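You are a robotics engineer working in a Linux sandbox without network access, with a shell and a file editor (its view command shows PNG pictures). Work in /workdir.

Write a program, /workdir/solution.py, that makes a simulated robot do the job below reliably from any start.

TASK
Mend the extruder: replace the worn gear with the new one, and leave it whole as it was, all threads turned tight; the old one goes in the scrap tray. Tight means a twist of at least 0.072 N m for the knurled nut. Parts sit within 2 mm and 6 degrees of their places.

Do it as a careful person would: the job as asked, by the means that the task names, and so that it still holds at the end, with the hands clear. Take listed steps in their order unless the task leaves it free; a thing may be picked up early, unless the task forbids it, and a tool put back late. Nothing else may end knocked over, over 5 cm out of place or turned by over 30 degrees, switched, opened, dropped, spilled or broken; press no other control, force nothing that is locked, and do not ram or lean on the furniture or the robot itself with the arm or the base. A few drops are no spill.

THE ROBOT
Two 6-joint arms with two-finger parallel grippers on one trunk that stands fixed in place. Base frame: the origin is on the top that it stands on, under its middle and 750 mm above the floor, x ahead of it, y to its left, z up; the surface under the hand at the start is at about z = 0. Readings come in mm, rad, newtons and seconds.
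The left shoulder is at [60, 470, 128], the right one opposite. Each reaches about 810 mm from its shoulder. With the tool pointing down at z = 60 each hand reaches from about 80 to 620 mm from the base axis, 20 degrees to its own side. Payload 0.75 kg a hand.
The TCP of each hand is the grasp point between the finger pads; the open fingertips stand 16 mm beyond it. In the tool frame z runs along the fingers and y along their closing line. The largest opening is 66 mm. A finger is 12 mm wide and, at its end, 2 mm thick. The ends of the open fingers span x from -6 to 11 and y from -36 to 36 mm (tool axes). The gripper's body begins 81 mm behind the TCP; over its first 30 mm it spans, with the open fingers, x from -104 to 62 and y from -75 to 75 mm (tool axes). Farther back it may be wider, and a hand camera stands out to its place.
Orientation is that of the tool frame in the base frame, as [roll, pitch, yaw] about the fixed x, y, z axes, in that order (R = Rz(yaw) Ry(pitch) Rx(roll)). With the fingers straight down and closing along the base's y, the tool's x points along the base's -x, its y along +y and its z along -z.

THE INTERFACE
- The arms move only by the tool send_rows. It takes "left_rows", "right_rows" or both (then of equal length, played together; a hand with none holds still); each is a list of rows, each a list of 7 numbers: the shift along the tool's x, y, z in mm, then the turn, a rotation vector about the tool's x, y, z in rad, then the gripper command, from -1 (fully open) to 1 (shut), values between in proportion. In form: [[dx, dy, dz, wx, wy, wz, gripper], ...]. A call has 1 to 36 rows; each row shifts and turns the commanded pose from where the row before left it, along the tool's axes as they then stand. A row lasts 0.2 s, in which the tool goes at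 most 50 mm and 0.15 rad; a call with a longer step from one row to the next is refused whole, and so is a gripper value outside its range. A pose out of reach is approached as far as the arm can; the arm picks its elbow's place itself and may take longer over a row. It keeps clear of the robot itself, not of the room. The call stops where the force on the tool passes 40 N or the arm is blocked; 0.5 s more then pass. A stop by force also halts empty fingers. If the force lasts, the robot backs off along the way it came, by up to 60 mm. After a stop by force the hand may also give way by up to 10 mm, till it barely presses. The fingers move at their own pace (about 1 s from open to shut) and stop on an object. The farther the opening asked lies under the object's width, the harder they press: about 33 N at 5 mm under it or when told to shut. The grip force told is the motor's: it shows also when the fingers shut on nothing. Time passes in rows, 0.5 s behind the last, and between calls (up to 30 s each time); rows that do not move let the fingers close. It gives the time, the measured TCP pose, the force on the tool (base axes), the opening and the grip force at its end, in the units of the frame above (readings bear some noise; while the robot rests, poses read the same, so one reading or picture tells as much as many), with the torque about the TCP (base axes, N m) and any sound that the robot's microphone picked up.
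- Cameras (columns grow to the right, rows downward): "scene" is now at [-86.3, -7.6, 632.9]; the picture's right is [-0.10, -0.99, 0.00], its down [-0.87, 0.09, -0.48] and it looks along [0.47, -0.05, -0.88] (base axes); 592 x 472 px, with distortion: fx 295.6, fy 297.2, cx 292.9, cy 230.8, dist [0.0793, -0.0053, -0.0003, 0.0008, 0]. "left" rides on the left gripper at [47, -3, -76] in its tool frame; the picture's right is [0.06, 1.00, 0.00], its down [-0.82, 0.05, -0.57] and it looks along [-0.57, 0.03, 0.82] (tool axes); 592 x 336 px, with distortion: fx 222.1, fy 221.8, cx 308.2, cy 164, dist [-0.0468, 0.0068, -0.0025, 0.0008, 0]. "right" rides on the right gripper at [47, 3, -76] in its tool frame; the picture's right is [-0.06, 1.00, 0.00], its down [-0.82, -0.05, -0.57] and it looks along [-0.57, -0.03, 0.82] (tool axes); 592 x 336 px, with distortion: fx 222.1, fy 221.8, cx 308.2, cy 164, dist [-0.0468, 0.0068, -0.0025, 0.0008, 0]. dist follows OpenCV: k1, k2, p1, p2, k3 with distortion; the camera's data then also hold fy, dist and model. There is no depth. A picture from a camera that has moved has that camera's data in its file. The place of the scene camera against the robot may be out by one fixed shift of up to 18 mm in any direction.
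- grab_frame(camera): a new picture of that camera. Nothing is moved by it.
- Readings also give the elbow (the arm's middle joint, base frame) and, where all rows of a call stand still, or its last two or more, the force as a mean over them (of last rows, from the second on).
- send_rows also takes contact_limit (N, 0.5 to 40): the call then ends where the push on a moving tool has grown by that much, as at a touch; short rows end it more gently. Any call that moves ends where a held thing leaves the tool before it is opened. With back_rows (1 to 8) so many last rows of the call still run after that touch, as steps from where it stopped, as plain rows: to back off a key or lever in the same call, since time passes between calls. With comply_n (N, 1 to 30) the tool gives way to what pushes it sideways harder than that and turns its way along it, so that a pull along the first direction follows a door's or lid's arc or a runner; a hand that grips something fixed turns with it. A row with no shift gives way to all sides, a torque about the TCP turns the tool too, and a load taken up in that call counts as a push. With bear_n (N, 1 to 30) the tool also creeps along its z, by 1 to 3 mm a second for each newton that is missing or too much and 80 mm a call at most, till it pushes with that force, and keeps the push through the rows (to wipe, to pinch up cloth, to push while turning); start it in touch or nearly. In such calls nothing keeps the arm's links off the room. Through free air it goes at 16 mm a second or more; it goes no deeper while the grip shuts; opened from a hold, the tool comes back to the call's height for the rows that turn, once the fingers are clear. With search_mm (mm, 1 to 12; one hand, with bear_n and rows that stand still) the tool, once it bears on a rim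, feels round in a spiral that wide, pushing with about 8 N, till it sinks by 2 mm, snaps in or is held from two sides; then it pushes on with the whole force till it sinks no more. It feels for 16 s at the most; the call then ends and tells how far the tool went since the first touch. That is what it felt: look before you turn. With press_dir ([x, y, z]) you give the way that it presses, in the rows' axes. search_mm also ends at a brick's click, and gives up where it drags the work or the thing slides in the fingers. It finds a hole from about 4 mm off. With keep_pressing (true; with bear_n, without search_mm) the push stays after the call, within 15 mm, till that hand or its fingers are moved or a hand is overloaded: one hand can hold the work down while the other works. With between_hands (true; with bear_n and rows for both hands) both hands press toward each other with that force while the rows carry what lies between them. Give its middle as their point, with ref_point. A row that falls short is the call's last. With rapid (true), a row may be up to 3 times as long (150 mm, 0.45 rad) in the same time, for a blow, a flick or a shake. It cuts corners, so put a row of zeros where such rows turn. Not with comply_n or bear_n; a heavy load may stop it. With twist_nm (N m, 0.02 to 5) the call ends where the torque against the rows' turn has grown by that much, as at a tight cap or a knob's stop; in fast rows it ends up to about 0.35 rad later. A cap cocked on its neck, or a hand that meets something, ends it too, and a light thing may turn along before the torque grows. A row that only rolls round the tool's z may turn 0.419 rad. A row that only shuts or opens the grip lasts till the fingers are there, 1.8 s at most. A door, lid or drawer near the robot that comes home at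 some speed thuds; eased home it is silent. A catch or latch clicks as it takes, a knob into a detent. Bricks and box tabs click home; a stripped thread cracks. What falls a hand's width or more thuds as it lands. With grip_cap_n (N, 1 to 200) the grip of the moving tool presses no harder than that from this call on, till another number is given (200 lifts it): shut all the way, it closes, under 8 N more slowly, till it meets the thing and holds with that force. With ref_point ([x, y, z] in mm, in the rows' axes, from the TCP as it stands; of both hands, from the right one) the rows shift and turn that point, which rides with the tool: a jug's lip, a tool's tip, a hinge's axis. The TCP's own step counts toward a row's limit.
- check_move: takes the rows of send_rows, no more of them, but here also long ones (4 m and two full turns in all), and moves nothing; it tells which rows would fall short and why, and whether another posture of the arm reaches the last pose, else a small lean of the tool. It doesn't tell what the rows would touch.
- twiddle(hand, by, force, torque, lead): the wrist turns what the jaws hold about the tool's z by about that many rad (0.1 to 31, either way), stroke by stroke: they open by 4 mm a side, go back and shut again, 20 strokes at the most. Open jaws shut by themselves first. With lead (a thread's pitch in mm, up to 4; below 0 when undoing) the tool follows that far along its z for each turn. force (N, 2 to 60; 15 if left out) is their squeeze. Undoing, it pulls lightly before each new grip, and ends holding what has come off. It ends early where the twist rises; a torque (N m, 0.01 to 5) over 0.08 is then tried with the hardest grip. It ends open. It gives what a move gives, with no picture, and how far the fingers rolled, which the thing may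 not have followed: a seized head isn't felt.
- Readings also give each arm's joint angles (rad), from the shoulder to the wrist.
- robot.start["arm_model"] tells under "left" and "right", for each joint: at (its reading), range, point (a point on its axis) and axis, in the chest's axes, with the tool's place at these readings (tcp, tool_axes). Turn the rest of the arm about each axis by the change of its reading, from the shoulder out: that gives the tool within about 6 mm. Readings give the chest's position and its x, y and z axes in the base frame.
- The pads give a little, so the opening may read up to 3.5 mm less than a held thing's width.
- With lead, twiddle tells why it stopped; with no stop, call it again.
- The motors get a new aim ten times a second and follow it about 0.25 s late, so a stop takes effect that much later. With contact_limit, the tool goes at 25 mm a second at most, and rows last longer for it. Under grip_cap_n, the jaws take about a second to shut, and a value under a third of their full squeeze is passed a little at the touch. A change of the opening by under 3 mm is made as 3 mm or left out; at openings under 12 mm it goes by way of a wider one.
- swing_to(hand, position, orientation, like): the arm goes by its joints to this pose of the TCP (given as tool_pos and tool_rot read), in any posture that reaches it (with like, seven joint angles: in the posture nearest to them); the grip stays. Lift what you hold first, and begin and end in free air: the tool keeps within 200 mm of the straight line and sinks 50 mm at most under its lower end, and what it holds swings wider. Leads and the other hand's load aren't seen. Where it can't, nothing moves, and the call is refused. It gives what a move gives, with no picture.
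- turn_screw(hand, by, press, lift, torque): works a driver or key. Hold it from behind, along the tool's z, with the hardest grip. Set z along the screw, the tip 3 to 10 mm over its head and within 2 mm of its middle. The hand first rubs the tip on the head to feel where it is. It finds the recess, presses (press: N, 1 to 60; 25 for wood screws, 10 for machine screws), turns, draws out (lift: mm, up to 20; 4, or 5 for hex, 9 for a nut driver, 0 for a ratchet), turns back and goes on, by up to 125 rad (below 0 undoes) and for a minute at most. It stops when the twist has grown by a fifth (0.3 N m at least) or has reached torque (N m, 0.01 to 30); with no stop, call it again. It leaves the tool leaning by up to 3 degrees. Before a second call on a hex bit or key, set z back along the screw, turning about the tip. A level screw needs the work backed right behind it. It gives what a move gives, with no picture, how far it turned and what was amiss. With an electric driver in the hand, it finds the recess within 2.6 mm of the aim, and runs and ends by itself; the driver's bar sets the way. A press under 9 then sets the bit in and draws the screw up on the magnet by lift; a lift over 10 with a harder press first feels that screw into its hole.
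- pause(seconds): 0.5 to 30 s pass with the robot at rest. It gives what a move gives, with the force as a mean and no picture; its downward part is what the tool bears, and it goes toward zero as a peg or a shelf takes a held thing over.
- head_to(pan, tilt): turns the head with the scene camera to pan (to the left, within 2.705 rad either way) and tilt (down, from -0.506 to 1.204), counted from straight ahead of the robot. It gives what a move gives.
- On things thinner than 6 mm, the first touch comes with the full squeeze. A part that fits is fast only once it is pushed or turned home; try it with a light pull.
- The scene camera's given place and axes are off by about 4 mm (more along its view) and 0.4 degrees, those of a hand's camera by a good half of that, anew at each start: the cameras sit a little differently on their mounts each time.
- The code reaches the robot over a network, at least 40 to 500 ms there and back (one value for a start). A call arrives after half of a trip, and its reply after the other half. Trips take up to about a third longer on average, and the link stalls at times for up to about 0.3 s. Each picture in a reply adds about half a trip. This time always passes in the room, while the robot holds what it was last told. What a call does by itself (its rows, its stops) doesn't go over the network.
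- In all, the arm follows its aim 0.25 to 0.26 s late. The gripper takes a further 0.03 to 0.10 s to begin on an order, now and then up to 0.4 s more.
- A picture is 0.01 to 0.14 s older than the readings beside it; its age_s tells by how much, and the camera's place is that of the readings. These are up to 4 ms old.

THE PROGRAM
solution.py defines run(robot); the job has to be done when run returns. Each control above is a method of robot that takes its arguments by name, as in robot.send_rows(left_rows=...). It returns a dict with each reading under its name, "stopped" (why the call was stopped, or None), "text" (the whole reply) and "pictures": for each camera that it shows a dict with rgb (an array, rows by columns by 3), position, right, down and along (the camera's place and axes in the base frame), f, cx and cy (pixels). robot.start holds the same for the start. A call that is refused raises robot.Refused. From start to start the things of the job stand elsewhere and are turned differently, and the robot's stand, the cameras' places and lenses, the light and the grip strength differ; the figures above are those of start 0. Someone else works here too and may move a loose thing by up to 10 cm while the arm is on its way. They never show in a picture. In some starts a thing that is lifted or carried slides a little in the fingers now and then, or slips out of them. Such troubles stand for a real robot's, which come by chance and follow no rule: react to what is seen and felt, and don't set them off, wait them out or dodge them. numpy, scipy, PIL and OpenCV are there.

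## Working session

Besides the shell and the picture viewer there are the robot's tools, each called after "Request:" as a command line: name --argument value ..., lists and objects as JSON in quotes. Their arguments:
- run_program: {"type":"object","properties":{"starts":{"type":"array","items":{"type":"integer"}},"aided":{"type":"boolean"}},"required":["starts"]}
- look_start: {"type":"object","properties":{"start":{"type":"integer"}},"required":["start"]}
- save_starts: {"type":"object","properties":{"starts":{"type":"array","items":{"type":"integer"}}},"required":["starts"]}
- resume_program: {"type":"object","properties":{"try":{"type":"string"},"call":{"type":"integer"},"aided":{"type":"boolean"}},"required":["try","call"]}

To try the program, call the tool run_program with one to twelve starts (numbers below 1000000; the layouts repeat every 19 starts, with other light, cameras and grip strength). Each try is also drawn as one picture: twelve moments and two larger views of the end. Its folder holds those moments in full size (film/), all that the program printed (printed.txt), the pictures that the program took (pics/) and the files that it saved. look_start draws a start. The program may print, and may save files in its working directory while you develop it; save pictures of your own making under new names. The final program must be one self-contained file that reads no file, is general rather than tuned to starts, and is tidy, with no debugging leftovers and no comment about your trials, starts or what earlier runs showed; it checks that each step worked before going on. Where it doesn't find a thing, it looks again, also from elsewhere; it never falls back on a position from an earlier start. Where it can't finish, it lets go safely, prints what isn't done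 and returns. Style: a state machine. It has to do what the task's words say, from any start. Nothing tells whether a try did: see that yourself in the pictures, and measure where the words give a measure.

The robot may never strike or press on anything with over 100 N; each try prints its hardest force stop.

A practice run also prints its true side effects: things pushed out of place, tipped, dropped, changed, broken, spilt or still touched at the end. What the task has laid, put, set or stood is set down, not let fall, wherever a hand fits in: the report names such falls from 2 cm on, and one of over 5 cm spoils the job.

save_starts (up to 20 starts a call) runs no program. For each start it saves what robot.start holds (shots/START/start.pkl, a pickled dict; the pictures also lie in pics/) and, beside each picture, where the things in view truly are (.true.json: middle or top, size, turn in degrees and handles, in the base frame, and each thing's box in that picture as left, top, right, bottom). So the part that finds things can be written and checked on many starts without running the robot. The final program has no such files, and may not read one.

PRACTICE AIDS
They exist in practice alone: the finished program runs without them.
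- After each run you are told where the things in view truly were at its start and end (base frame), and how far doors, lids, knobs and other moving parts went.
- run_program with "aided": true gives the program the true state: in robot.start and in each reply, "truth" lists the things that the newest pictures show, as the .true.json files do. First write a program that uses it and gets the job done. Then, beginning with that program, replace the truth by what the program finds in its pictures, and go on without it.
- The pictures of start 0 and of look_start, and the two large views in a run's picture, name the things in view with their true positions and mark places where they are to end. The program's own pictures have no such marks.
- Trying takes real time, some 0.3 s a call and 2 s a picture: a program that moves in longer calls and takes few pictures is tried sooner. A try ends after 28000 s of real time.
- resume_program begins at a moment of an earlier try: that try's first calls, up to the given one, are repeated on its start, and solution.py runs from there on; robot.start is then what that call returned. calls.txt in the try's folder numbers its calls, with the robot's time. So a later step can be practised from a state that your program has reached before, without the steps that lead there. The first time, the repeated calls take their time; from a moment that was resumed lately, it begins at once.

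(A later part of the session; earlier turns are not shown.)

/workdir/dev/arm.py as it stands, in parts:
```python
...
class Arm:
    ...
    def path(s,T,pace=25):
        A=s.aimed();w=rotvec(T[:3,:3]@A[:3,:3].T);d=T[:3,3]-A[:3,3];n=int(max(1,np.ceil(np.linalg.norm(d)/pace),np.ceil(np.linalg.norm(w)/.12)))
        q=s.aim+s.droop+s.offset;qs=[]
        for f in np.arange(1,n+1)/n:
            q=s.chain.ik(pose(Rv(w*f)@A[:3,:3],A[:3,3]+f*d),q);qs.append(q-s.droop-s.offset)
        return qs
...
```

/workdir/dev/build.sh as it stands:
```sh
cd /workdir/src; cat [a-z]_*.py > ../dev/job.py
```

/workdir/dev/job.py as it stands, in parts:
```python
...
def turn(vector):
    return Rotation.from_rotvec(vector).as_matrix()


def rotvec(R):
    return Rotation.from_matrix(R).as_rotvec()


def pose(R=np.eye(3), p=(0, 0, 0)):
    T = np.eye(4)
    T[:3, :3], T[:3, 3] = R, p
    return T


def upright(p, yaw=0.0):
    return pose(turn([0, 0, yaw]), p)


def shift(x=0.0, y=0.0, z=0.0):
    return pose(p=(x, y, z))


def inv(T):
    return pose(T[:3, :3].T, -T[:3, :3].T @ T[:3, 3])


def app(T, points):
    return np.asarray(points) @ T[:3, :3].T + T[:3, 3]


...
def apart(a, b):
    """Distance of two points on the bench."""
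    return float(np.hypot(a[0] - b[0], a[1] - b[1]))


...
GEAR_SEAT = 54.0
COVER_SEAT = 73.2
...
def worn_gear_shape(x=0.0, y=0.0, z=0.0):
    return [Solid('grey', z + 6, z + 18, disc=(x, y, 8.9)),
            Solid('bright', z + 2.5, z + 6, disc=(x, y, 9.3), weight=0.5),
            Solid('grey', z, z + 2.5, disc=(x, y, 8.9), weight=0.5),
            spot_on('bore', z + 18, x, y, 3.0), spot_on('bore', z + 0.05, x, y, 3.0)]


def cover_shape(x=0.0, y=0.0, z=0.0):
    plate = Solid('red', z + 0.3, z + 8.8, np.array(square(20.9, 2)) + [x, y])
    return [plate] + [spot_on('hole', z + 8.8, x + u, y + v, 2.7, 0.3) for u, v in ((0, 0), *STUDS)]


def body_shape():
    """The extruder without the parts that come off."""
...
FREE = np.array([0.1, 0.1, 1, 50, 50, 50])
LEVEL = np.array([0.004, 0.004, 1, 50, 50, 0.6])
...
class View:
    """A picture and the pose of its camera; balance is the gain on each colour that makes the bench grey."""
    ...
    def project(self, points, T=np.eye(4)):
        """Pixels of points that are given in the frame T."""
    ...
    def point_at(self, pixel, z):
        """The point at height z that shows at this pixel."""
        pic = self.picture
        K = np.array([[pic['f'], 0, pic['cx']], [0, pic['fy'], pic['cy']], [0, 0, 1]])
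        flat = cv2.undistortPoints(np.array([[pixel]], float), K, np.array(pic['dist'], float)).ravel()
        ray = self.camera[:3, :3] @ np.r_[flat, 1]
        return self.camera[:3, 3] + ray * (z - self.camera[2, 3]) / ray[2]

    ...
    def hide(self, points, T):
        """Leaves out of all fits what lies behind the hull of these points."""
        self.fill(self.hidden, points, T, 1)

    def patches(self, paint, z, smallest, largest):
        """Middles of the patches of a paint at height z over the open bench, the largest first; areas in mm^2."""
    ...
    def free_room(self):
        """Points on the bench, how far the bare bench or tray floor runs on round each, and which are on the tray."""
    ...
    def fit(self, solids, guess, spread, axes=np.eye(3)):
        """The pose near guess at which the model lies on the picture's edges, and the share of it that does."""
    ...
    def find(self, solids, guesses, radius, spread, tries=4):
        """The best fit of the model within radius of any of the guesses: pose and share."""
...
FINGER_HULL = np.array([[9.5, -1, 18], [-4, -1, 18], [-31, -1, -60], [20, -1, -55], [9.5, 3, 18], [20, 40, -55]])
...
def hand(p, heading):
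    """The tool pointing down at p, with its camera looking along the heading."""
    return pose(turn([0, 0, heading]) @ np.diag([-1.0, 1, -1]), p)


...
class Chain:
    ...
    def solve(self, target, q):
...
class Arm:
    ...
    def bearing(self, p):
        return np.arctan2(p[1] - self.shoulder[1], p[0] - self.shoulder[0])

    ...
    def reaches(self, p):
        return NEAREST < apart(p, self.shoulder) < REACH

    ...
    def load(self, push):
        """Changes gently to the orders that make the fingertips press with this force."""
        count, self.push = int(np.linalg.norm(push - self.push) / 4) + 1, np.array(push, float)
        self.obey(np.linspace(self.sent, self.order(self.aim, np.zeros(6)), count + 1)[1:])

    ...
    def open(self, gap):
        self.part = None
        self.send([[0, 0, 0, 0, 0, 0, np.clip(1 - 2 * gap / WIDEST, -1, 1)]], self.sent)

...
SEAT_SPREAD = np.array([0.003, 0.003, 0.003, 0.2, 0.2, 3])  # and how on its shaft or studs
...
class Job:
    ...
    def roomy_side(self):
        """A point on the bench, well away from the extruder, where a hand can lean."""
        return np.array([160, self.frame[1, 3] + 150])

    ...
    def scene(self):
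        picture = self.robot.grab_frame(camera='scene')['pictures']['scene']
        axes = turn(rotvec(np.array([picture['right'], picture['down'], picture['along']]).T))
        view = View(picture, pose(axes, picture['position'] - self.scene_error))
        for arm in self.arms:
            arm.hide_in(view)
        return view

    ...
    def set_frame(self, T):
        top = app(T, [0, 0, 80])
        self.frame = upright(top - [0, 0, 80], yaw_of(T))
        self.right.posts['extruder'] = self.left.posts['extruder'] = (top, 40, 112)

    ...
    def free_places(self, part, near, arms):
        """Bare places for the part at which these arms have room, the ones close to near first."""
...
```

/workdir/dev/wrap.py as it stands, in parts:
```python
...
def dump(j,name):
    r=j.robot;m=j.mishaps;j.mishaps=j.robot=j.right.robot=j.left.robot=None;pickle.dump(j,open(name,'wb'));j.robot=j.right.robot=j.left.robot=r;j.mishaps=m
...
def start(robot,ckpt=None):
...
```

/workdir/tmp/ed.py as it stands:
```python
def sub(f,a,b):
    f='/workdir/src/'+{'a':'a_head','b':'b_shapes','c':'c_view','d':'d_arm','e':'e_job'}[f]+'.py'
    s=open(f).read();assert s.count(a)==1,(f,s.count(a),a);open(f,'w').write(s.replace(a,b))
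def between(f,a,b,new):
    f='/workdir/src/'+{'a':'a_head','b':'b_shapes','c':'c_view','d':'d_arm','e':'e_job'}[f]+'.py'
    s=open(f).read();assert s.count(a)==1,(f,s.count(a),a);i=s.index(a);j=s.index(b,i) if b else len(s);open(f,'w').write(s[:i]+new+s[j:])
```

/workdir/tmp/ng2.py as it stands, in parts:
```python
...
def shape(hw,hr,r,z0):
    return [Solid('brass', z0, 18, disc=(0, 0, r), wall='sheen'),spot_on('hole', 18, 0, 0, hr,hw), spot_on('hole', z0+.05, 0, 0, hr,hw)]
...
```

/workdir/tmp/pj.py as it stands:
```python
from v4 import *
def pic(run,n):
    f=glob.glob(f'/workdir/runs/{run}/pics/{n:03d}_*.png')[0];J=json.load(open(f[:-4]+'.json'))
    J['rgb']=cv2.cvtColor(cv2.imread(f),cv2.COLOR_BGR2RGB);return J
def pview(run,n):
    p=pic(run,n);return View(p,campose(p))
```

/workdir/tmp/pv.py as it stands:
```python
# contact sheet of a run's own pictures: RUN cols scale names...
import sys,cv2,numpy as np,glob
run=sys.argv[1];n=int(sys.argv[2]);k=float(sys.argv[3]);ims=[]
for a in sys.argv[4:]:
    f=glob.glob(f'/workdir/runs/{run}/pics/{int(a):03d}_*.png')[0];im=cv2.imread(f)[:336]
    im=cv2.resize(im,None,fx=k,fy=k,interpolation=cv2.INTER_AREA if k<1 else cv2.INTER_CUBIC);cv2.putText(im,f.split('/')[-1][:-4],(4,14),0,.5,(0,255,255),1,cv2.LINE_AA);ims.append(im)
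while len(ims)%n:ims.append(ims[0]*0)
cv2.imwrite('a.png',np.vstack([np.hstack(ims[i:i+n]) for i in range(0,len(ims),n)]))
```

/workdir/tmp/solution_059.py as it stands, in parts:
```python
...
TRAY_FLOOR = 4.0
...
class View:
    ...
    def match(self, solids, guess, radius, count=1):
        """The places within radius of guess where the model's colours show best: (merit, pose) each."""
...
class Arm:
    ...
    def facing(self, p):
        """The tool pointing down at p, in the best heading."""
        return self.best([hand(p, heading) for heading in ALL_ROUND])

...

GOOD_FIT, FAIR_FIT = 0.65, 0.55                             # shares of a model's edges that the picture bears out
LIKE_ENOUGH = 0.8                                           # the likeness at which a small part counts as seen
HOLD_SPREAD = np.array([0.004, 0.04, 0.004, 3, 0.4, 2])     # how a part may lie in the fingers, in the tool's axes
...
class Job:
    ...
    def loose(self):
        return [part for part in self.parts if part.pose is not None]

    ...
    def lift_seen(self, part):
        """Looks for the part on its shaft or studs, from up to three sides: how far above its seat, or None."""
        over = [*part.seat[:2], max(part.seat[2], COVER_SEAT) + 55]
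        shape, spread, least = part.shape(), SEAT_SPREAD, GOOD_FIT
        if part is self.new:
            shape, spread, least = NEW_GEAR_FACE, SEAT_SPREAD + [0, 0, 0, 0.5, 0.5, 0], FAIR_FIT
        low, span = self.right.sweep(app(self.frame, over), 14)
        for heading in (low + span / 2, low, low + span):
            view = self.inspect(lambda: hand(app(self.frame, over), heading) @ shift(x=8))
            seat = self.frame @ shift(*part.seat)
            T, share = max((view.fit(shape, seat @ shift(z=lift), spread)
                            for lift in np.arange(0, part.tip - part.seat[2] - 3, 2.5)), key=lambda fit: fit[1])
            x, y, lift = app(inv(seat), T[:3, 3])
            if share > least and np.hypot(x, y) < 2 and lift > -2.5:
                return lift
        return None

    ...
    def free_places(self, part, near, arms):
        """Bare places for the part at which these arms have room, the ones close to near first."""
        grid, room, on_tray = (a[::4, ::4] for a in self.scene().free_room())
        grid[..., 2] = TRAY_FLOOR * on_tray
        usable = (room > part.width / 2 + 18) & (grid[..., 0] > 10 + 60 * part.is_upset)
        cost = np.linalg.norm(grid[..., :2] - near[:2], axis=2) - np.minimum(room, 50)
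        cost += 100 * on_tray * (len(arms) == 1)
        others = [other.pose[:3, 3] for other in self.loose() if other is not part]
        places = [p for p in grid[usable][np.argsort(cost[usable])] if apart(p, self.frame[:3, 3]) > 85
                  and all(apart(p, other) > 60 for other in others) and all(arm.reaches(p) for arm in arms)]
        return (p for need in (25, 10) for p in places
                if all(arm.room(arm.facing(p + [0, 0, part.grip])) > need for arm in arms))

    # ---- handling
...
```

View /workdir/tmp/a.png

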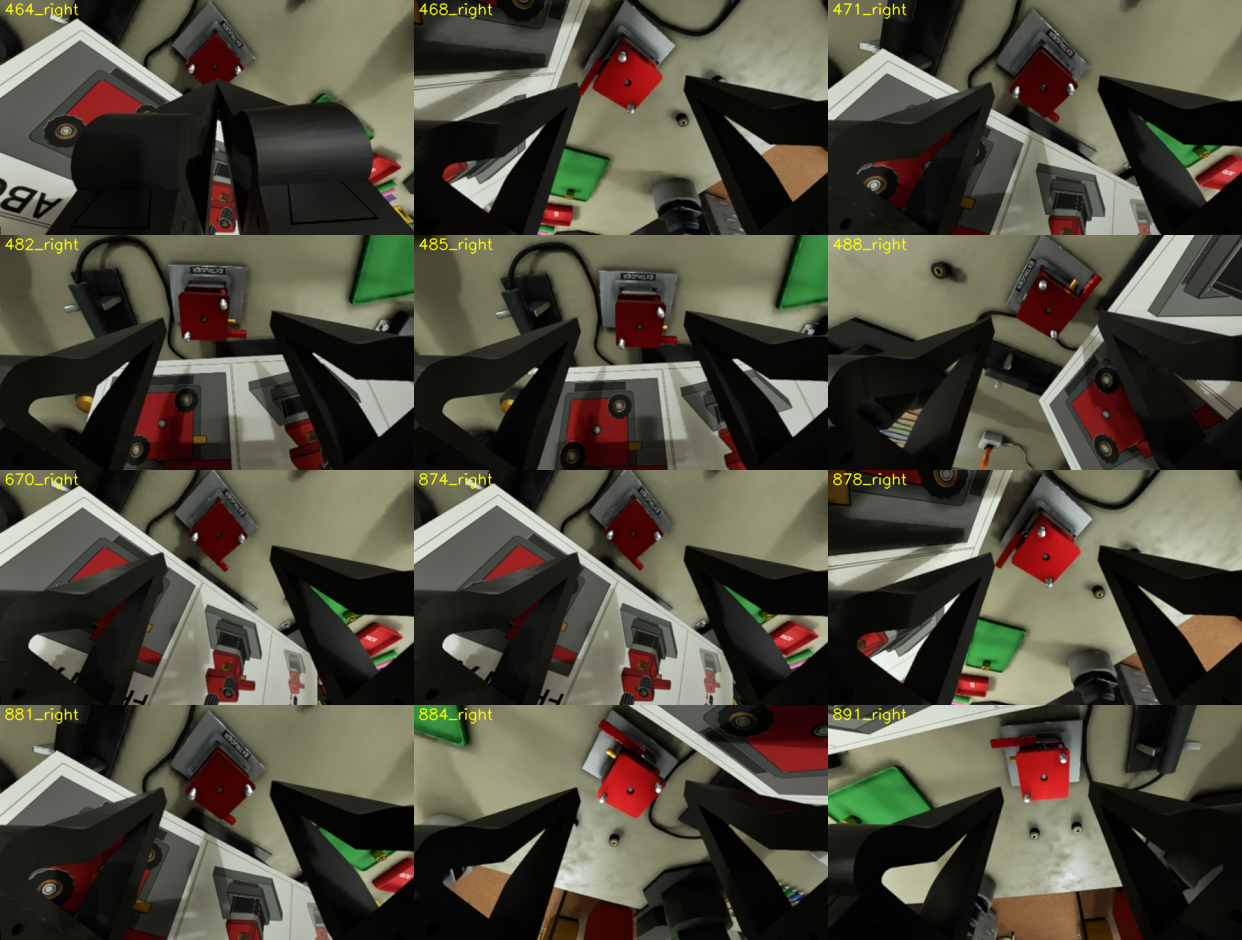

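```bash
cd /workdir/tmp; head -30 v4.py; cat > q155.py <<'EOF'
from pj import *
import sys
def frame_in(v,guess,shape):
    return v.find(shape,[guess@upright([0,0,0],a) for a in np.arange(-12,12)*np.pi/12],60,FREE,8)
for run,ns,g in (('061_start155',(468,471,475,675,678,681,878,881,884),upright([251,-205,0],np.radians(-88))),):
  for n in ns:
    v=pview(run,n)
    gap=66
    tool=v.camera@inv(pose(turn(np.radians([-26.89,-28.51,90.23])),[47,2.8,-76.1]))
    for side in (1,-1): v.hide((FINGER_HULL+[0,gap/2,0])*[1,side,1],tool)
    full=body_shape()+cover_shape(0,0,COVER_SEAT)
    T,s=frame_in(v,g,full)
    T2,s2=v.fit(body_shape(),T,FREE)
    out=[]
    for F in (T,T2):
        seat=F@shift(z=COVER_SEAT)
        C,sh=max((v.fit(cover_shape(),seat@shift(z=l),SEAT_SPREAD) for l in np.arange(0,14.8,2.5)),key=lambda f:f[1])
        out.append((round(sh,2),app(inv(seat),C[:3,3]).round(1)))
    C,sh=v.fit(cover_shape(),T2@shift(z=COVER_SEAT),np.array([.1,.1,.05,1,1,3]))
    D=inv(T2@shift(z=COVER_SEAT))@C
    print(n,'full',round(s,2),'bare',round(s2,2),out,'free',round(sh,2),D[:3,3].round(1),np.degrees(rotvec(D[:3,:3])).round(1))
EOF
OMP_NUM_THREADS=1 python3 q155.py
```

```text
import os;os.environ['OMP_NUM_THREADS']='1'
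import sys;sys.path.insert(0,'/workdir/dev')
from dbg import *
def job(run,ck):return pickle.load(open(glob.glob(f'/workdir/runs/{run}/ck_{ck}_*')[0],'rb'))
def view(run,i):
    e=pickle.load(open(f'/workdir/runs/{run}/log.pkl','rb'))[i];v=View(e['picture'],e['camera'],e['balance']);v.hidden=e['hidden'];return v
if __name__=='__main__':
  j=job('039_start17',395)
  for i in (45,46,47,49,50,51,53,59):
    v=view('039_start17',i);T=j.recognise(v,j.worn,np.array([198,37,9.]),70 if i in(45,49) else 4)
    print(i,None if T is None else (app(T,[0,0,9]),T[:3,2],np.round(v.likeness(worn_gear_shape(),T),2)))
  for r in ('039_start16','039_start9','039_start17'):
    j=job(r,55);v=view(r,19);T=j.recognise(v,j.new,app(job(r,64).new.pose,[0,0,9]),4)
    print(r,None if T is None else (app(T,[0,0,9]),T[:3,2],np.round(v.likeness(new_gear_shape(),T),2)))
468 full 0.85 bare 0.54 [(0.62, array([ 0. , -0.1, -0.1])), (0.56, array([-0. , -0.3, -2. ]))] free 0.73 [-1.  -1.  -3.9] [ 1.7  2.3 -0.5]
471 full 0.82 bare 0.56 [(0.53, array([-0. ,  0.1, -0.5])), (0.51, array([-0. ,  0.1, -1.5]))] free 0.74 [-0.8  1.  -3.3] [ 4.2  1.5 -0.1]
475 full 0.78 bare 0.54 [(0.62, array([ 0.2, -0.1, -0.3])), (0.61, array([ 0.4, -0.1, -1.5]))] free 0.59 [ 1.  -0.8 -3.2] [-0.   0.9 -0.6]
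675 full 0.85 bare 0.57 [(0.61, array([-0.1, -0.2, -0.2])), (0.63, array([ 0.1, -0.2, -1.7]))] free 0.65 [-0.9 -0.9 -3.5] [0.6 1.8 0. ]
678 full 0.87 bare 0.59 [(0.55, array([-0. ,  0.1, -0.3])), (0.53, array([-0.1,  0.1, -1. ]))] free 0.79 [-0.8  0.8 -2.6] [ 2.7  1.5 -0.2]
681 full 0.78 bare 0.52 [(0.64, array([ 0.2, -0.1, -0.3])), (0.62, array([ 0.3, -0.2, -1.2]))] free 0.67 [ 0.9 -0.7 -2.5] [ 0.8  1.  -0.6]
878 full 0.87 bare 0.57 [(0.61, array([ 0.1, -0.1,  0. ])), (0.61, array([ 0. , -0.2, -1.6]))] free 0.69 [-1.3 -1.4 -4.1] [ 1.3  1.7 -0.1]
881 full 0.9 bare 0.57 [(0.54, array([ 0. ,  0.1, -0.1])), (0.53, array([ 0. ,  0.1, -0.8]))] free 0.77 [-0.9  0.7 -2.7] [3.1 3.6 0.1]
884 full 0.81 bare 0.53 [(0.69, array([ 0.2, -0. , -0.3])), (0.67, array([ 0.4, -0.1, -1.5]))] free 0.67 [ 1.  -0.8 -3. ] [ 0.5  1.1 -1.1]
```

```bash
cd /workdir/tmp; cat harness.py; cat ../dev/wrap.py | head -120
```

```text
import sys,os;sys.path.insert(0,'/workdir/dev')
import wrap as W
F={61:(('fool','fit_gear',1,'frame',75,0,0),('drop',0,1,0.7,0)),
   55:(('fool','scrap_gear',1,'scrap',0,45,0),('fool','fit_nut',1,0,40,25,0))}
def run(robot):
    W.hook(W.Arm,'realign',lambda s,a,k,r,n:W.say(' realign',s.side,s.droop*1000,s.part and s.part.name,s.gap))
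    W.main(robot, faults=F.get(W.number(),()), limit=2900)
"""Dev harness: logs what job.py does, checkpoints its state before each state, and can resume."""
import sys,pickle,os,time,traceback,builtins;sys.path.insert(0,'/workdir/dev')
import job
from job import *
np.set_printoptions(precision=2,suppress=True,linewidth=220)
class Counting:
    def __init__(s,robot,n=0):s._r=robot;s.n=n;s.t=robot.start['time'];s.start=robot.start;s.Refused=robot.Refused;s.truth=None;s.last=None
    def __getattr__(s,k):
        f=getattr(s._r,k)
        def g(**kw):
            s.n+=1;r=f(**kw);s.t=r.get('time',s.t)
            if r.get('truth'):s.truth=r['truth']
            if 'time' in r:s.last=r
            CALLS.append((s.n,k,kw,{a:b for a,b in r.items() if a!='pictures'}))
            if r.get('stopped'):say('STOPPED',r['stopped'])
            if r.get('heard'):say('HEARD',r['heard'])
            return r
        return g
LAST=[None];R=None;LOG=[];CALLS=[];OUT=open('say.txt','w',buffering=1)
def say(*a):builtins.print(f'[{R.n} {R.t:.0f}s]',*a,file=OUT)
def hook(cls,name,after):
    f=getattr(cls,name)
    def g(s,*a,**k):
        n=R.n;r=f(s,*a,**k);after(s,a,k,r,R.n-n);return r
    g.__name__=name;setattr(cls,name,g)
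def deg(T):return np.degrees(rotvec(T[:3,:3]))
def install():
    def onfit(v,a,k,r,n):
        if not hasattr(v,'id'):v.id=len(LOG);LOG.append(dict(picture=v.picture,camera=v.camera,balance=v.balance,hidden=v.hidden,n=R.n,fits=[],truth=R.truth,q=getattr(v,'q',None),gap=getattr(v,'gap',None)))
        LOG[v.id]['fits'].append((a[0],a[1],a[2],r[0],r[1]))
    hook(View,'fit',onfit)
    def onfind(v,a,k,r,n):
        if a[2] in (8,12):return
        if len(a[0])<5 and a[3] is not FREE:say(' like',np.round(v.likeness(a[0],r[0]),2))
        c=[0,0,max(s.z1 for s in a[0])-10];say(' find v%s'%getattr(v,'id','-'),round(r[1],2),'at',r[0][:3,3],round(np.degrees(yaw_of(r[0])),1),'moved',app(r[0],c)-app(a[1][0],c))
    hook(View,'find',onfind)
    hook(Arm,'settle',lambda s,a,k,r,n:say(' settle',n,app(s.tool(),[0,0,14])-app(a[0],[0,0,14]),np.degrees(rotvec(s.tool()[:3,:3]@a[0][:3,:3].T))))
    hook(Arm,'glide',lambda s,a,k,r,n:say(' glide',round(a[0],1),r,'lag',(s.tool()-s.aimed())[:3,3],'z',round(s.tool()[2,3],1),'Fz',[c[3][s.side+'_contact_force'][2] for c in CALLS[len(CALLS)-n:]]))
    if not os.environ.get('QUIET'):hook(Arm,'roll',lambda s,a,k,r,n:say(' roll',round(a[0],2),'lag',(s.tool()-s.aimed())[:3,3],'J6',round(1000*(s.sent-s.q)[5],1),'M',R.last[s.side+'_moment'][2],'F',s.force,'gap',s.gap,R.last[s.side+'_finger_force']))
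    hook(Arm,'bear',lambda s,a,k,r,n:say(' bear',a[0],n,'moved',(s.tool()-s.aimed())[:3,3],'F',s.force))
    hook(Arm,'load',lambda s,a,k,r,n:say('  load',a[0],'at',s.tool()[:3,3],'F',s.force))
    hook(Job,'plan_hold',lambda s,a,k,r,n:say(' plan',np.degrees(r[0]),r[1],np.degrees(r[2:])))
    job.print=say
    hook(Job,'lift_seen',lambda s,a,k,r,n:say(' lift',a[0].name,r,[(round(f[4],2),(inv(s.frame)@f[3])[:3,3]-a[0].seat) for f in [max((f for f in LOG[-1]['fits'] if f[2][5]==3),key=lambda f:f[4])]]))
    hook(Job,'recognise',lambda s,a,k,r,n:say(' recognise',['v%s'%getattr(v,'id','-') for v in a[0]],a[1].name,None if r is None else (app(r,a[1].middle),r[:3,2],[round(v.likeness(a[1].shape(),v.fit(a[1].shape(),r,STANDING)[0])[0],2) for v in a[0]])))
    hook(Job,'spot',lambda s,a,k,r,n:say(' spot v%d'%(len(LOG)-1),n,a[1].name,app(a[1].pose,a[1].middle),a[1].pose[:3,2],round(LAST[0].likeness(a[1].shape(),a[1].pose)[0],2)))
    hook(Arm,'look',lambda s,a,k,r,n:LAST.__setitem__(0,r))
    hook(Job,'glance',lambda s,a,k,r,n:say(' glance v%d'%(len(LOG)-1),r is not None,round(max(f[4] for f in LOG[-1]['fits'] if len(f[0])>8),2),s.frame[:3,3],round(np.degrees(yaw_of(s.frame)),1)))
    hook(Job,'likely_places',lambda s,a,k,r,n:say(' places',[np.int32(p[:2]).tolist() for p in r[:12]]))
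    hook(Arm,'shut',lambda s,a,k,r,n:say(' shut',s.gap))
    hook(Arm,'fit_offsets',lambda s,a,k,r,n:say(' offsets',np.degrees(s.offset),'eye',s.eye[:3,3],'T',r[:3,3],round(np.degrees(yaw_of(r)),1)))
    hook(Job,'measure_hold',lambda s,a,k,r,n:say(' hold v%d'%a[1].id,round(max(f[4] for f in LOG[a[1].id]['fits']),2),a[0].hold[:3,3],deg(hand([0,0,0],0)@a[0].hold)))
    hook(Job,'choose_grip',lambda s,a,k,r,n:say(' grip',r[0][:3,3],'z',r[0][:3,2],r[1:],'ease',round(a[0].ease(r[0])),'righting',np.round(a[1].righting(inv(r[0])@a[1].pose),2),tr(*[n for n in('knurled nut','extruder cover','worn gear','new gear') if a[1].name in n])))
    hook(Job,'put_down',lambda s,a,k,r,n:say(' put',a[0].tool()[:3,3],a[0].tool()[:3,2],tr('knurled nut','extruder cover','worn gear','new gear')))
def dump(j,name):
    r=j.robot;m=j.mishaps;j.mishaps=j.robot=j.right.robot=j.left.robot=None;pickle.dump(j,open(name,'wb'));j.robot=j.right.robot=j.left.robot=r;j.mishaps=m
def tr(*names):
    return [(t['name'],t['centre'],t['yaw'],t['tilt']) for t in R.truth or [] if 'centre' in t and t['name'] in (names or('extruder','knurled nut','extruder cover','worn gear','new gear'))]
def start(robot,ckpt=None):
    global R
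    R=Counting(robot,int(ckpt.split('ck_')[1].split('_')[0]) if ckpt else 0);install()
    if not ckpt:return Job(R)
    j=pickle.load(open('/workdir/runs/'+ckpt,'rb'));j.robot=j.right.robot=j.left.robot=R;j.right.push=j.right.push+np.zeros(3);j.left.push=j.left.push+np.zeros(3)
    fresh=Job(R);j.mishaps=fresh.mishaps;j.arms=j.right,j.left;j.right.other,j.left.other=j.left,j.right
    for p,f in zip(j.parts,fresh.parts):p.grip=f.grip
    for a,b in [(j,fresh),(j.right,fresh.right),(j.left,fresh.left),*zip(j.parts,fresh.parts)]:
        for k,v in vars(b).items():
            if not hasattr(a,k):setattr(a,k,v)
    return j
STATES=[]
def main(robot,ckpt=None,first='stand_clear',then=None,stop=None,faults=(),limit=2300):
    j=start(robot,ckpt);inject(j,faults)
    try:
        state=getattr(j,first) if first else None
        while state:
            dump(j,f'ck_{R.n}_{state.__name__}.pkl');say('STATE',state.__name__,tr())
            if state.__name__==stop or R.t>limit or j.troubles['search']>1:say('Not done: cut');break
            state=j.step(state) if hasattr(j,'step') else state()
        dump(j,f'ck_{R.n}_end.pkl')
        if then:then(j)
    except Exception:
        say(traceback.format_exc());dump(j,f'ck_{R.n}_crash.pkl')
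    finally:
        pickle.dump(LOG,open('log.pkl','wb'));pickle.dump(CALLS,open('calls.pkl','wb'))

# ---- fault injection: ('drop', part index, k-th travel with it, fraction, lean deg) / ('fool', state, visit, what, dx, dy, dyaw)
def inject(j,faults):
    count=Counter();travel=Arm.travel;step=Job.step
    def t(s,target):
        if s.part is None:return travel(s,target)
        k=j.parts.index(s.part);count[k]+=1
        for f in faults:
            if f[:3]==('drop',k,count[k]):
                aims=s.route(target);n=int(round(f[3]*len(aims)))
                if n:s.play(aims[:n])
                T=s.aimed()
                if f[4]:
                    s.go(hand(T[:3,3],s.bearing(T[:3,3])+1.5));T=s.aimed();s.go(T@pose(turn([0,-np.radians(f[4]),0])))
                p=s.part;s.open(p.width+14);say('INJECTED drop',p.name,s.tool()[:3,3]);s.go(T);s.read(R.pause(seconds=1));say('  lies',tr(*[n for n in('knurled nut','extruder cover','worn gear','new gear') if p.name in n]));s.part=p
                s.send([[0,0,0,0,0,0,1]],s.sent)
        return travel(s,target)
    def st(s,state):
        for f in faults:
            if f[:3]==('fool',state.__name__,s.visits[state.__name__]+1):
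                say('INJECTED',f);D=lambda T:shift(f[4],f[5])@T@upright([0,0,0],np.radians(f[6]))
                if f[3]=='frame':s.set_frame(D(s.frame))
                elif f[3]=='scrap':s.scrap=D(s.scrap)
                else:s.parts[f[3]].pose=D(s.parts[f[3]].pose)
        return step(s,state)
    Arm.travel=t;Job.step=st
def number():return int(os.getcwd().split('start')[-1].split('_')[0])
```

```bash
cd /workdir/tmp; nproc; ls -d ../runs/*/log.pkl | wc -l; cat > evcover.py <<'EOF'
from v4 import *
from multiprocessing import Pool
def one(f):
    run=f.split('/')[-2];out=[]
    try:L=pickle.load(open(f,'rb'))
    except Exception as e:return []
    for i,e in enumerate(L):
        F=[x for x in e['fits'] if len(x[0])>8 and x[2] is not None]
        if not F or not e['truth'] or e.get('gap') is None:continue
        best=max(F,key=lambda x:x[4])
        if best[4]<0.6 or not 175<e['camera'][2,3]<250 or e['gap']<24:continue
        T={}
        for t in e['truth']:
            if 'centre' in t:T.setdefault(t['name'],[]).append(np.array(t['centre']))
        if 'extruder' not in T:continue
        c=T['extruder'][0]
        if any(apart(n,c)<40 and n[2]>70 for n in T.get('knurled nut',[])):continue
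        cov=[n for n in T.get('extruder cover',[]) if apart(n,c)<30 and n[2]>60]
        if cov and (apart(cov[0],c)>2.5 or cov[0][2]>90):continue
        v=View(e['picture'],e['camera'],e['balance']);v.hidden=e['hidden'];fr=best[3]
        seat=fr@shift(z=COVER_SEAT)
        C,sh=max((v.fit(cover_shape(),seat@shift(z=l),SEAT_SPREAD) for l in np.arange(0,14.8,2.5)),key=lambda f:f[1])
        x,y,l=app(inv(seat),C[:3,3])
        full=v.fit(body_shape()+cover_shape(0,0,COVER_SEAT),fr,LEVEL)[1];bare=v.fit(body_shape(),fr,LEVEL)[1]
        out.append((run,i,bool(cov),cov[0][2]-77 if cov else 0,sh,np.hypot(x,y),l,full,bare))
    return out
if __name__=='__main__':
    fs=[f for f in sorted(glob.glob('/workdir/runs/0[45]*/log.pkl')) if f.split('/')[-2][:3]>='043']
    R=sum(Pool(4).map(one,fs,1),[]);pickle.dump(R,open('evcover.pkl','wb'))
    for lab in (True,False):
        A=np.array([r[3:] for r in R if r[2]==lab]);ok=(A[:,2]<2)&(A[:,3]>-2.5)
        print('cover on' if lab else 'cover off',len(A),'share pct',np.percentile(A[:,1]*ok,[0,5,25,50,75,95,100]).round(2),'full-bare',np.percentile(A[:,4]-A[:,5],[0,5,50,95,100]).round(2))
    print([(r[0],r[1],np.round(r[3:],2)) for r in R if r[2] and r[3]>1.5])
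EOF
time python3 evcover.py
```

```text
2
133
cover on 54 share pct [0.59 0.62 0.71 0.75 0.79 0.84 0.86] full-bare [0.17 0.3  0.37 0.45 0.55]
cover off 142 share pct [0.   0.   0.   0.16 0.19 0.27 0.39] full-bare [-0.4  -0.35 -0.28 -0.18 -0.15]
[]
real	0m42.492s
user	1m19.043s
sys	0m2.679s
```

```bash
cd /workdir/tmp; cat > q151.py <<'EOF'
from pj import *
import job as J
class Fake:
    Refused=type('R',(Exception,),{})
    def __init__(s,p):s.start=pickle.load(open(sorted(glob.glob('/workdir/shots/*/start.pkl'))[0],'rb'));s.p=p
    def grab_frame(s,camera):return dict(pictures={'scene':s.p})
def make(run,n):
    j=J.Job(Fake(pic(run,n)))
    for arm in j.arms:
        p=np.array([190,340*arm.sign,200]);arm.aim=arm.sent=arm.q=arm.chain.solve(hand(p,arm.bearing(p)),arm.q)
    return j
if __name__=='__main__':
    j=make('061_start151',438);v=j.scene()
    T,s=v.find(body_shape()+worn_gear_shape(0,0,GEAR_SEAT),[upright([130,-176,0],a) for a in np.arange(36)*np.pi/18],30,LEVEL);print(T[:3,3],s)
    j.set_frame(T)
    for part,px in zip(j.nuts,((382,198),(388,257))):part.mounted=False;part.pose=upright(v.point_at(np.array(px),7)*[1,1,0]);print(part.pose[:3,3])
    j.cover.mounted=False;j.cover.is_upset=True
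    grid,room,tray=v.free_room()
    im=cv2.cvtColor(v.picture['rgb'],cv2.COLOR_RGB2BGR);im=cv2.resize(im,None,fx=2.5,fy=2.5)
    for p,r in zip(grid[::4,::4].reshape(-1,3),room[::4,::4].ravel()):
        if r>25:
            c=(0,255,0) if r>39 else (0,255,255) if r>31 else (0,0,255)
            if not j.right.reaches(p):c=(120,120,120)
            cv2.circle(im,tuple(np.int32(v.project(p)*2.5)),2,c,-1)
    cv2.imwrite('a.png',im[330:850,350:1350])
    for up in (True,False):
        j.cover.is_upset=up;P=list(j.free_places(j.cover,j.roomy_side(),[j.right]));print(up,len(P),[p[:2].tolist() for p in P[:8]])
EOF
python3 q151.py; grep -n "BENCH_FRONT\|BACK_ROW =\|def bench_grid" -A1 ../src/c_view.py | head -20
```

```text
[ 137.7  -161.63    0.01] 0.9226932668329177
[ 208.08 -275.37    0.  ]
[  49.62 -253.28    0.  ]
True 24 [[204.0, -18.0], [204.0, -10.0], [204.0, -2.0], [204.0, -26.0], [100.0, 62.0], [100.0, 70.0], [108.0, 70.0], [100.0, 78.0]]
False 57 [[204.0, -18.0], [204.0, -10.0], [204.0, -2.0], [204.0, -26.0], [12.0, -138.0], [12.0, -186.0], [12.0, -194.0], [12.0, -202.0]]
4:BENCH_FRONT, BACK_ROW, BENCH_SIDE = -60, 300, 370
5-
--
25:def bench_grid(step, z=0.0, beyond=0):
26-    """Points all over the open part of the bench, and so far beyond it at the back and twice that at the sides."""
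--
28:    x, y = np.mgrid[BENCH_FRONT:BACK_ROW + beyond:step, -side:side:step]
29-    return np.stack([x, y, z + 0 * x], -1).astype(float)
```

View /workdir/tmp/a.png

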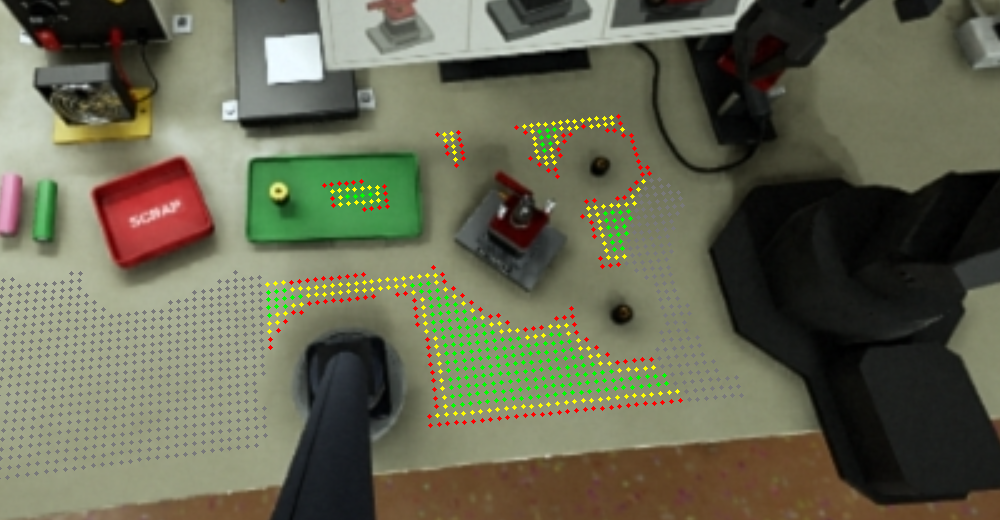

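```bash
cd /workdir; cp -r src tmp/src_v12; cd tmp; python3 - <<'EOF'
from ed import *
sub('e','''GOOD_FIT, FAIR_FIT = 0.65, 0.55                             # shares of a model's edges that the picture bears out
''','''GOOD_FIT, FAIR_FIT, POOR_FIT = 0.65, 0.55, 0.47             # shares of a model's edges that the picture bears out
''')
sub('e','''        shape, spread, least = part.shape(), SEAT_SPREAD, GOOD_FIT
        if part is self.new:
''','''        shape, spread, least = part.shape(), SEAT_SPREAD, GOOD_FIT
        if part is self.cover:
            least = POOR_FIT                            # many of its edges lie red on red
        elif part is self.new:
''')
sub('e','''        """Bare places for the part at which these arms have room, the ones close to near first."""
        grid, room, on_tray = (a[::4, ::4] for a in self.scene().free_room())
        grid[..., 2] = TRAY_FLOOR * on_tray
        usable = (room > part.width / 2 + 18) & (grid[..., 0] > 10 + 60 * part.is_upset)
        cost = np.linalg.norm(grid[..., :2] - near[:2], axis=2) - np.minimum(room, 50)
        cost += 100 * on_tray * (len(arms) == 1)
        others = [other.pose[:3, 3] for other in self.loose() if other is not part]
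        places = [p for p in grid[usable][np.argsort(cost[usable])] if apart(p, self.frame[:3, 3]) > 85
                  and all(apart(p, other) > 60 for other in others) and all(arm.reaches(p) for arm in arms)]
        return (p for need in (25, 10) for p in places
                if all(arm.room(arm.facing(p + [0, 0, part.grip])) > need for arm in arms))
''','''        """Bare places for the part at which these arms have room: the roomy ones first, and those close to near."""
        grid, room, on_tray = (a[::4, ::4] for a in self.scene().free_room())
        grid[..., 2] = TRAY_FLOOR * on_tray
        cost = np.linalg.norm(grid[..., :2] - near[:2], axis=2) - np.minimum(room, 50)
        cost += 100 * on_tray * (len(arms) == 1)
        others = [other.pose[:3, 3] for other in self.loose() if other is not part]
        inland = 10 + 60 * (part.is_upset and part.is_round)

        def places(margin, front):
            usable = (room > part.width / 2 + margin) & (grid[..., 0] > front)
            return [p for p in grid[usable][np.argsort(cost[usable])] if apart(p, self.frame[:3, 3]) > 85
                    and all(apart(p, other) > 42 + margin for other in others) and all(arm.reaches(p) for arm in arms)]

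        demands = (18, inland, 25), (18, inland, 10), (10, inland - 20, 10), (6, inland - 40, 10)
        return (p for margin, front, need in demands for p in places(margin, front)
                if all(arm.room(arm.facing(p + [0, 0, part.grip])) > need for arm in arms))
''')
EOF
cd /workdir; sh dev/build.sh; python3 tmp/smoke.py; cd tmp; cat > evplace.py <<'EOF'
from q151 import *
import importlib.util,itertools,re,time
spec=importlib.util.spec_from_file_location('old','/workdir/tmp/solution_059.py');old=importlib.util.module_from_spec(spec);spec.loader.exec_module(old)
from multiprocessing import Pool
def one(f):
    run=f.split('/')[-2];n=int(f.split('ck_')[1].split('_')[0])
    try:
        C=pickle.load(open(f'/workdir/runs/{run}/calls.pkl','rb'));j=pickle.load(open(f,'rb'))
    except Exception as e:return None
    if C[0][0]!=1:return None
    k=sum(c[1]=='grab_frame' and c[2]['camera']=='scene' and c[0]<=n for c in C)
    S=sorted(int(re.match(r'\d+',os.path.basename(g))[0]) for g in glob.glob(f'/workdir/runs/{run}/pics/*scene.png'))
    if len(S)<=k+1:return None
    j.robot=Fake(pic(run,S[k+1]))
    for arm in j.arms:
        p=np.array([190,340*arm.sign,200]);arm.aim=arm.sent=arm.q=arm.chain.solve(hand(p,arm.bearing(p)),np.array([0,.3,1.5,0,1.3,0]))
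    j.cover.is_upset=True;t=time.time()
    a=len(list(itertools.islice(old.Job.free_places(j,j.cover,j.roomy_side(),[j.right]),60)))
    P=list(itertools.islice(j.free_places(j.cover,j.roomy_side(),[j.right]),60))
    return int(run.split('start')[1])%19,a,len(P),P[0][:2].astype(int).tolist() if P else None
if __name__=='__main__':
    fs=[f for f in sorted(glob.glob('/workdir/runs/0[45]*/ck_*_take_off_cover.pkl')) if f.split('/')[-2][:3]>='043']
    print(sorted(r for r in Pool(2).map(one,fs,1) if r))
    j=make('061_start151',438);j.set_frame(upright([130,-176,0],0))
    for e in ((0,0),(8,14),(15,14),(8,25),(0,25),(20,20)):
        j.scene_error=np.array([*e,0.]);j.set_frame(upright([137.7-e[0],-161.6-e[1],0],0))
        for part,p in zip([*j.nuts,j.new],((208,-275),(50,-253),(211,69))):part.mounted=False;part.pose=upright([p[0]-e[0],p[1]-e[1],0])
        j.cover.mounted=False;j.cover.is_upset=True
        P=list(j.free_places(j.cover,j.roomy_side(),[j.right]))
        print(e,len(list(old.Job.free_places(j,j.cover,j.roomy_side(),[j.right]))),len(P),P[0])
EOF
time python3 evplace.py
```

```text
undefined set()
attrs set()
unused {'run', '__init__'}
long lines []
[(0, 60, 60, [124, -82]), (1, 26, 60, [28, -122]), (2, 34, 60, [20, -122]), (3, 60, 60, [132, -58]), (4, 40, 60, [188, -202]), (4, 48, 60, [212, -154]), (4, 51, 60, [180, -154]), (4, 60, 60, [148, -146]), (4, 60, 60, [180, -154]), (4, 60, 60, [212, -154]), (5, 60, 60, [116, -66]), (6, 60, 60, [132, 30]), (6, 60, 60, [132, 30]), (6, 60, 60, [140, 22]), (7, 58, 60, [116, 70]), (8, 60, 60, [132, -26]), (8, 60, 60, [140, -26]), (9, 60, 60, [132, -258]), (9, 60, 60, [196, -258]), (9, 60, 60, [196, -18]), (9, 60, 60, [196, -18]), (10, 56, 60, [124, -74]), (10, 60, 60, [124, -66]), (11, 13, 60, [12, -122]), (11, 31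, 60, [116, 70]), (12, 31, 60, [76, -122]), (12, 38, 60, [76, -114]), (13, 27, 60, [196, -50]), (13, 43, 60, [116, 78]), (14, 29, 60, [196, -34]), (14, 35, 60, [44, -130]), (15, 55, 60, [108, -82]), (16, 53, 60, [124, -58]), (16, 60, 60, [124, -66]), (17, 32, 60, [124, 54]), (17, 36, 60, [124, 54]), (17, 39, 60, [124, 54]), (17, 40, 60, [28, -122]), (17, 60, 60, [108, -82]), (18, 0, 60, [12, -106])]
(0, 0) 24 376 [204. -18.   4.]
(8, 14) 14 292 [196. -26.   4.]
(15, 14) 8 223 [188. -26.   4.]
(8, 25) 12 318 [196. -42.   4.]
(0, 25) 17 409 [204. -42.   4.]
(20, 20) 0 200 [  20. -122.    0.]
real	1m7.620s
user	1m45.091s
sys	0m0.830s
```

```bash
cd /workdir; cd tmp; ls ../runs/061_start154/pics | grep png | sort -n | sed 's/_\(.\).*/\1/' | grep -v r | tr '\n' ' '; python3 - <<'EOF'
from pj import *
import re
run='061_start154'
for f in sorted(glob.glob(f'/workdir/runs/{run}/pics/*scene.png'),key=lambda f:int(re.match(r'\d+',os.path.basename(f))[0])):
    n=int(re.match(r'\d+',os.path.basename(f))[0]);v=pview(run,n)
    print(n,[p[:2].round().tolist() for p in v.patches('red',15,5000,14000)])
EOF
grep -n swing ../runs/061_start154/calls.txt
```

```text
000l 000s 006s 007s 038s 041l 045l 048l 052l 055l 059l 062l 066l 071s 079l 082s 203s 321s 363s 368l 444l 478s 481l 484l 487l 491l 496l 501l 518l 522l 540s 543l 546l 549l 553l 918s 1125l 1129l 0 [[201.0, 171.0]]
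6 [[201.0, 171.0]]
7 [[201.0, 171.0]]
38 [[201.0, 171.0]]
71 [[201.0, 171.0]]
82 [[201.0, 171.0]]
203 [[201.0, 171.0]]
321 [[201.0, 171.0]]
363 [[201.0, 171.0]]
478 [[200.0, 179.0]]
540 [[203.0, 192.0]]
918 [[203.0, 192.0]]
425:425 612.2 s swing_to
427:427 615.7 s swing_to
854:854 1200.3 s swing_to
855:855 1201.1 s swing_to
```

```bash
cd /workdir/tmp; python3 pv.py 061_start154 4 0.53 444 478 481 491 501 518 522 543; sed -n 405,428p ../runs/061_start154/calls.txt | tr '\n' ';'
```

```text
405 587.5 s send_rows;406 588.7 s send_rows;407 589.9 s send_rows;408 591.9 s send_rows;409 593.1 s send_rows;410 594.3 s send_rows;411 595.5 s send_rows;412 596.7 s send_rows;413 597.7 s send_rows;414 598.7 s send_rows;415 599.7 s send_rows;416 600.7 s send_rows;417 603.9 s send_rows;418 605.5 s pause;419 606.3 s send_rows;420 607.1 s send_rows;421 607.9 s send_rows;422 609.0 s send_rows;423 610.2 s send_rows;424 611.4 s send_rows;425 612.2 s swing_to;426 614.9 s send_rows;427 615.7 s swing_to;428 617.9 s send_rows;
```

View /workdir/tmp/a.png

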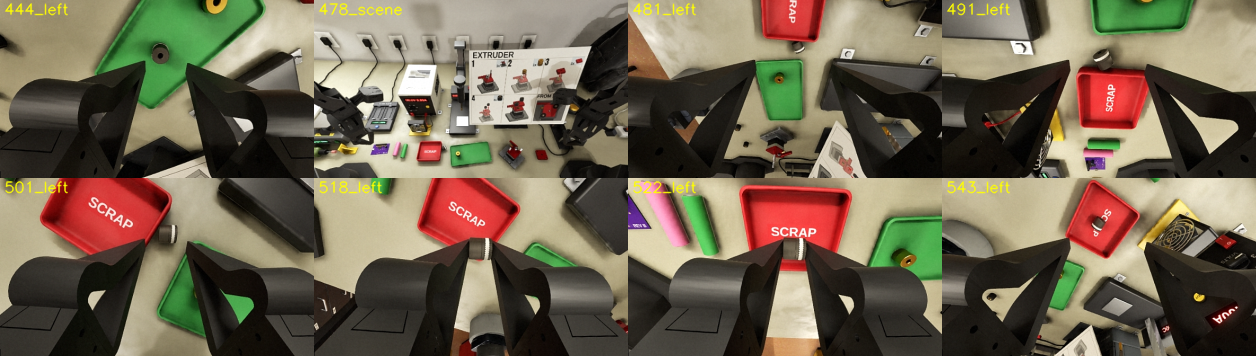

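```bash
cd /workdir; cp dev/job.py solution.py; cp solution.py tmp/solution_062.py
```

```text
(no output)
```

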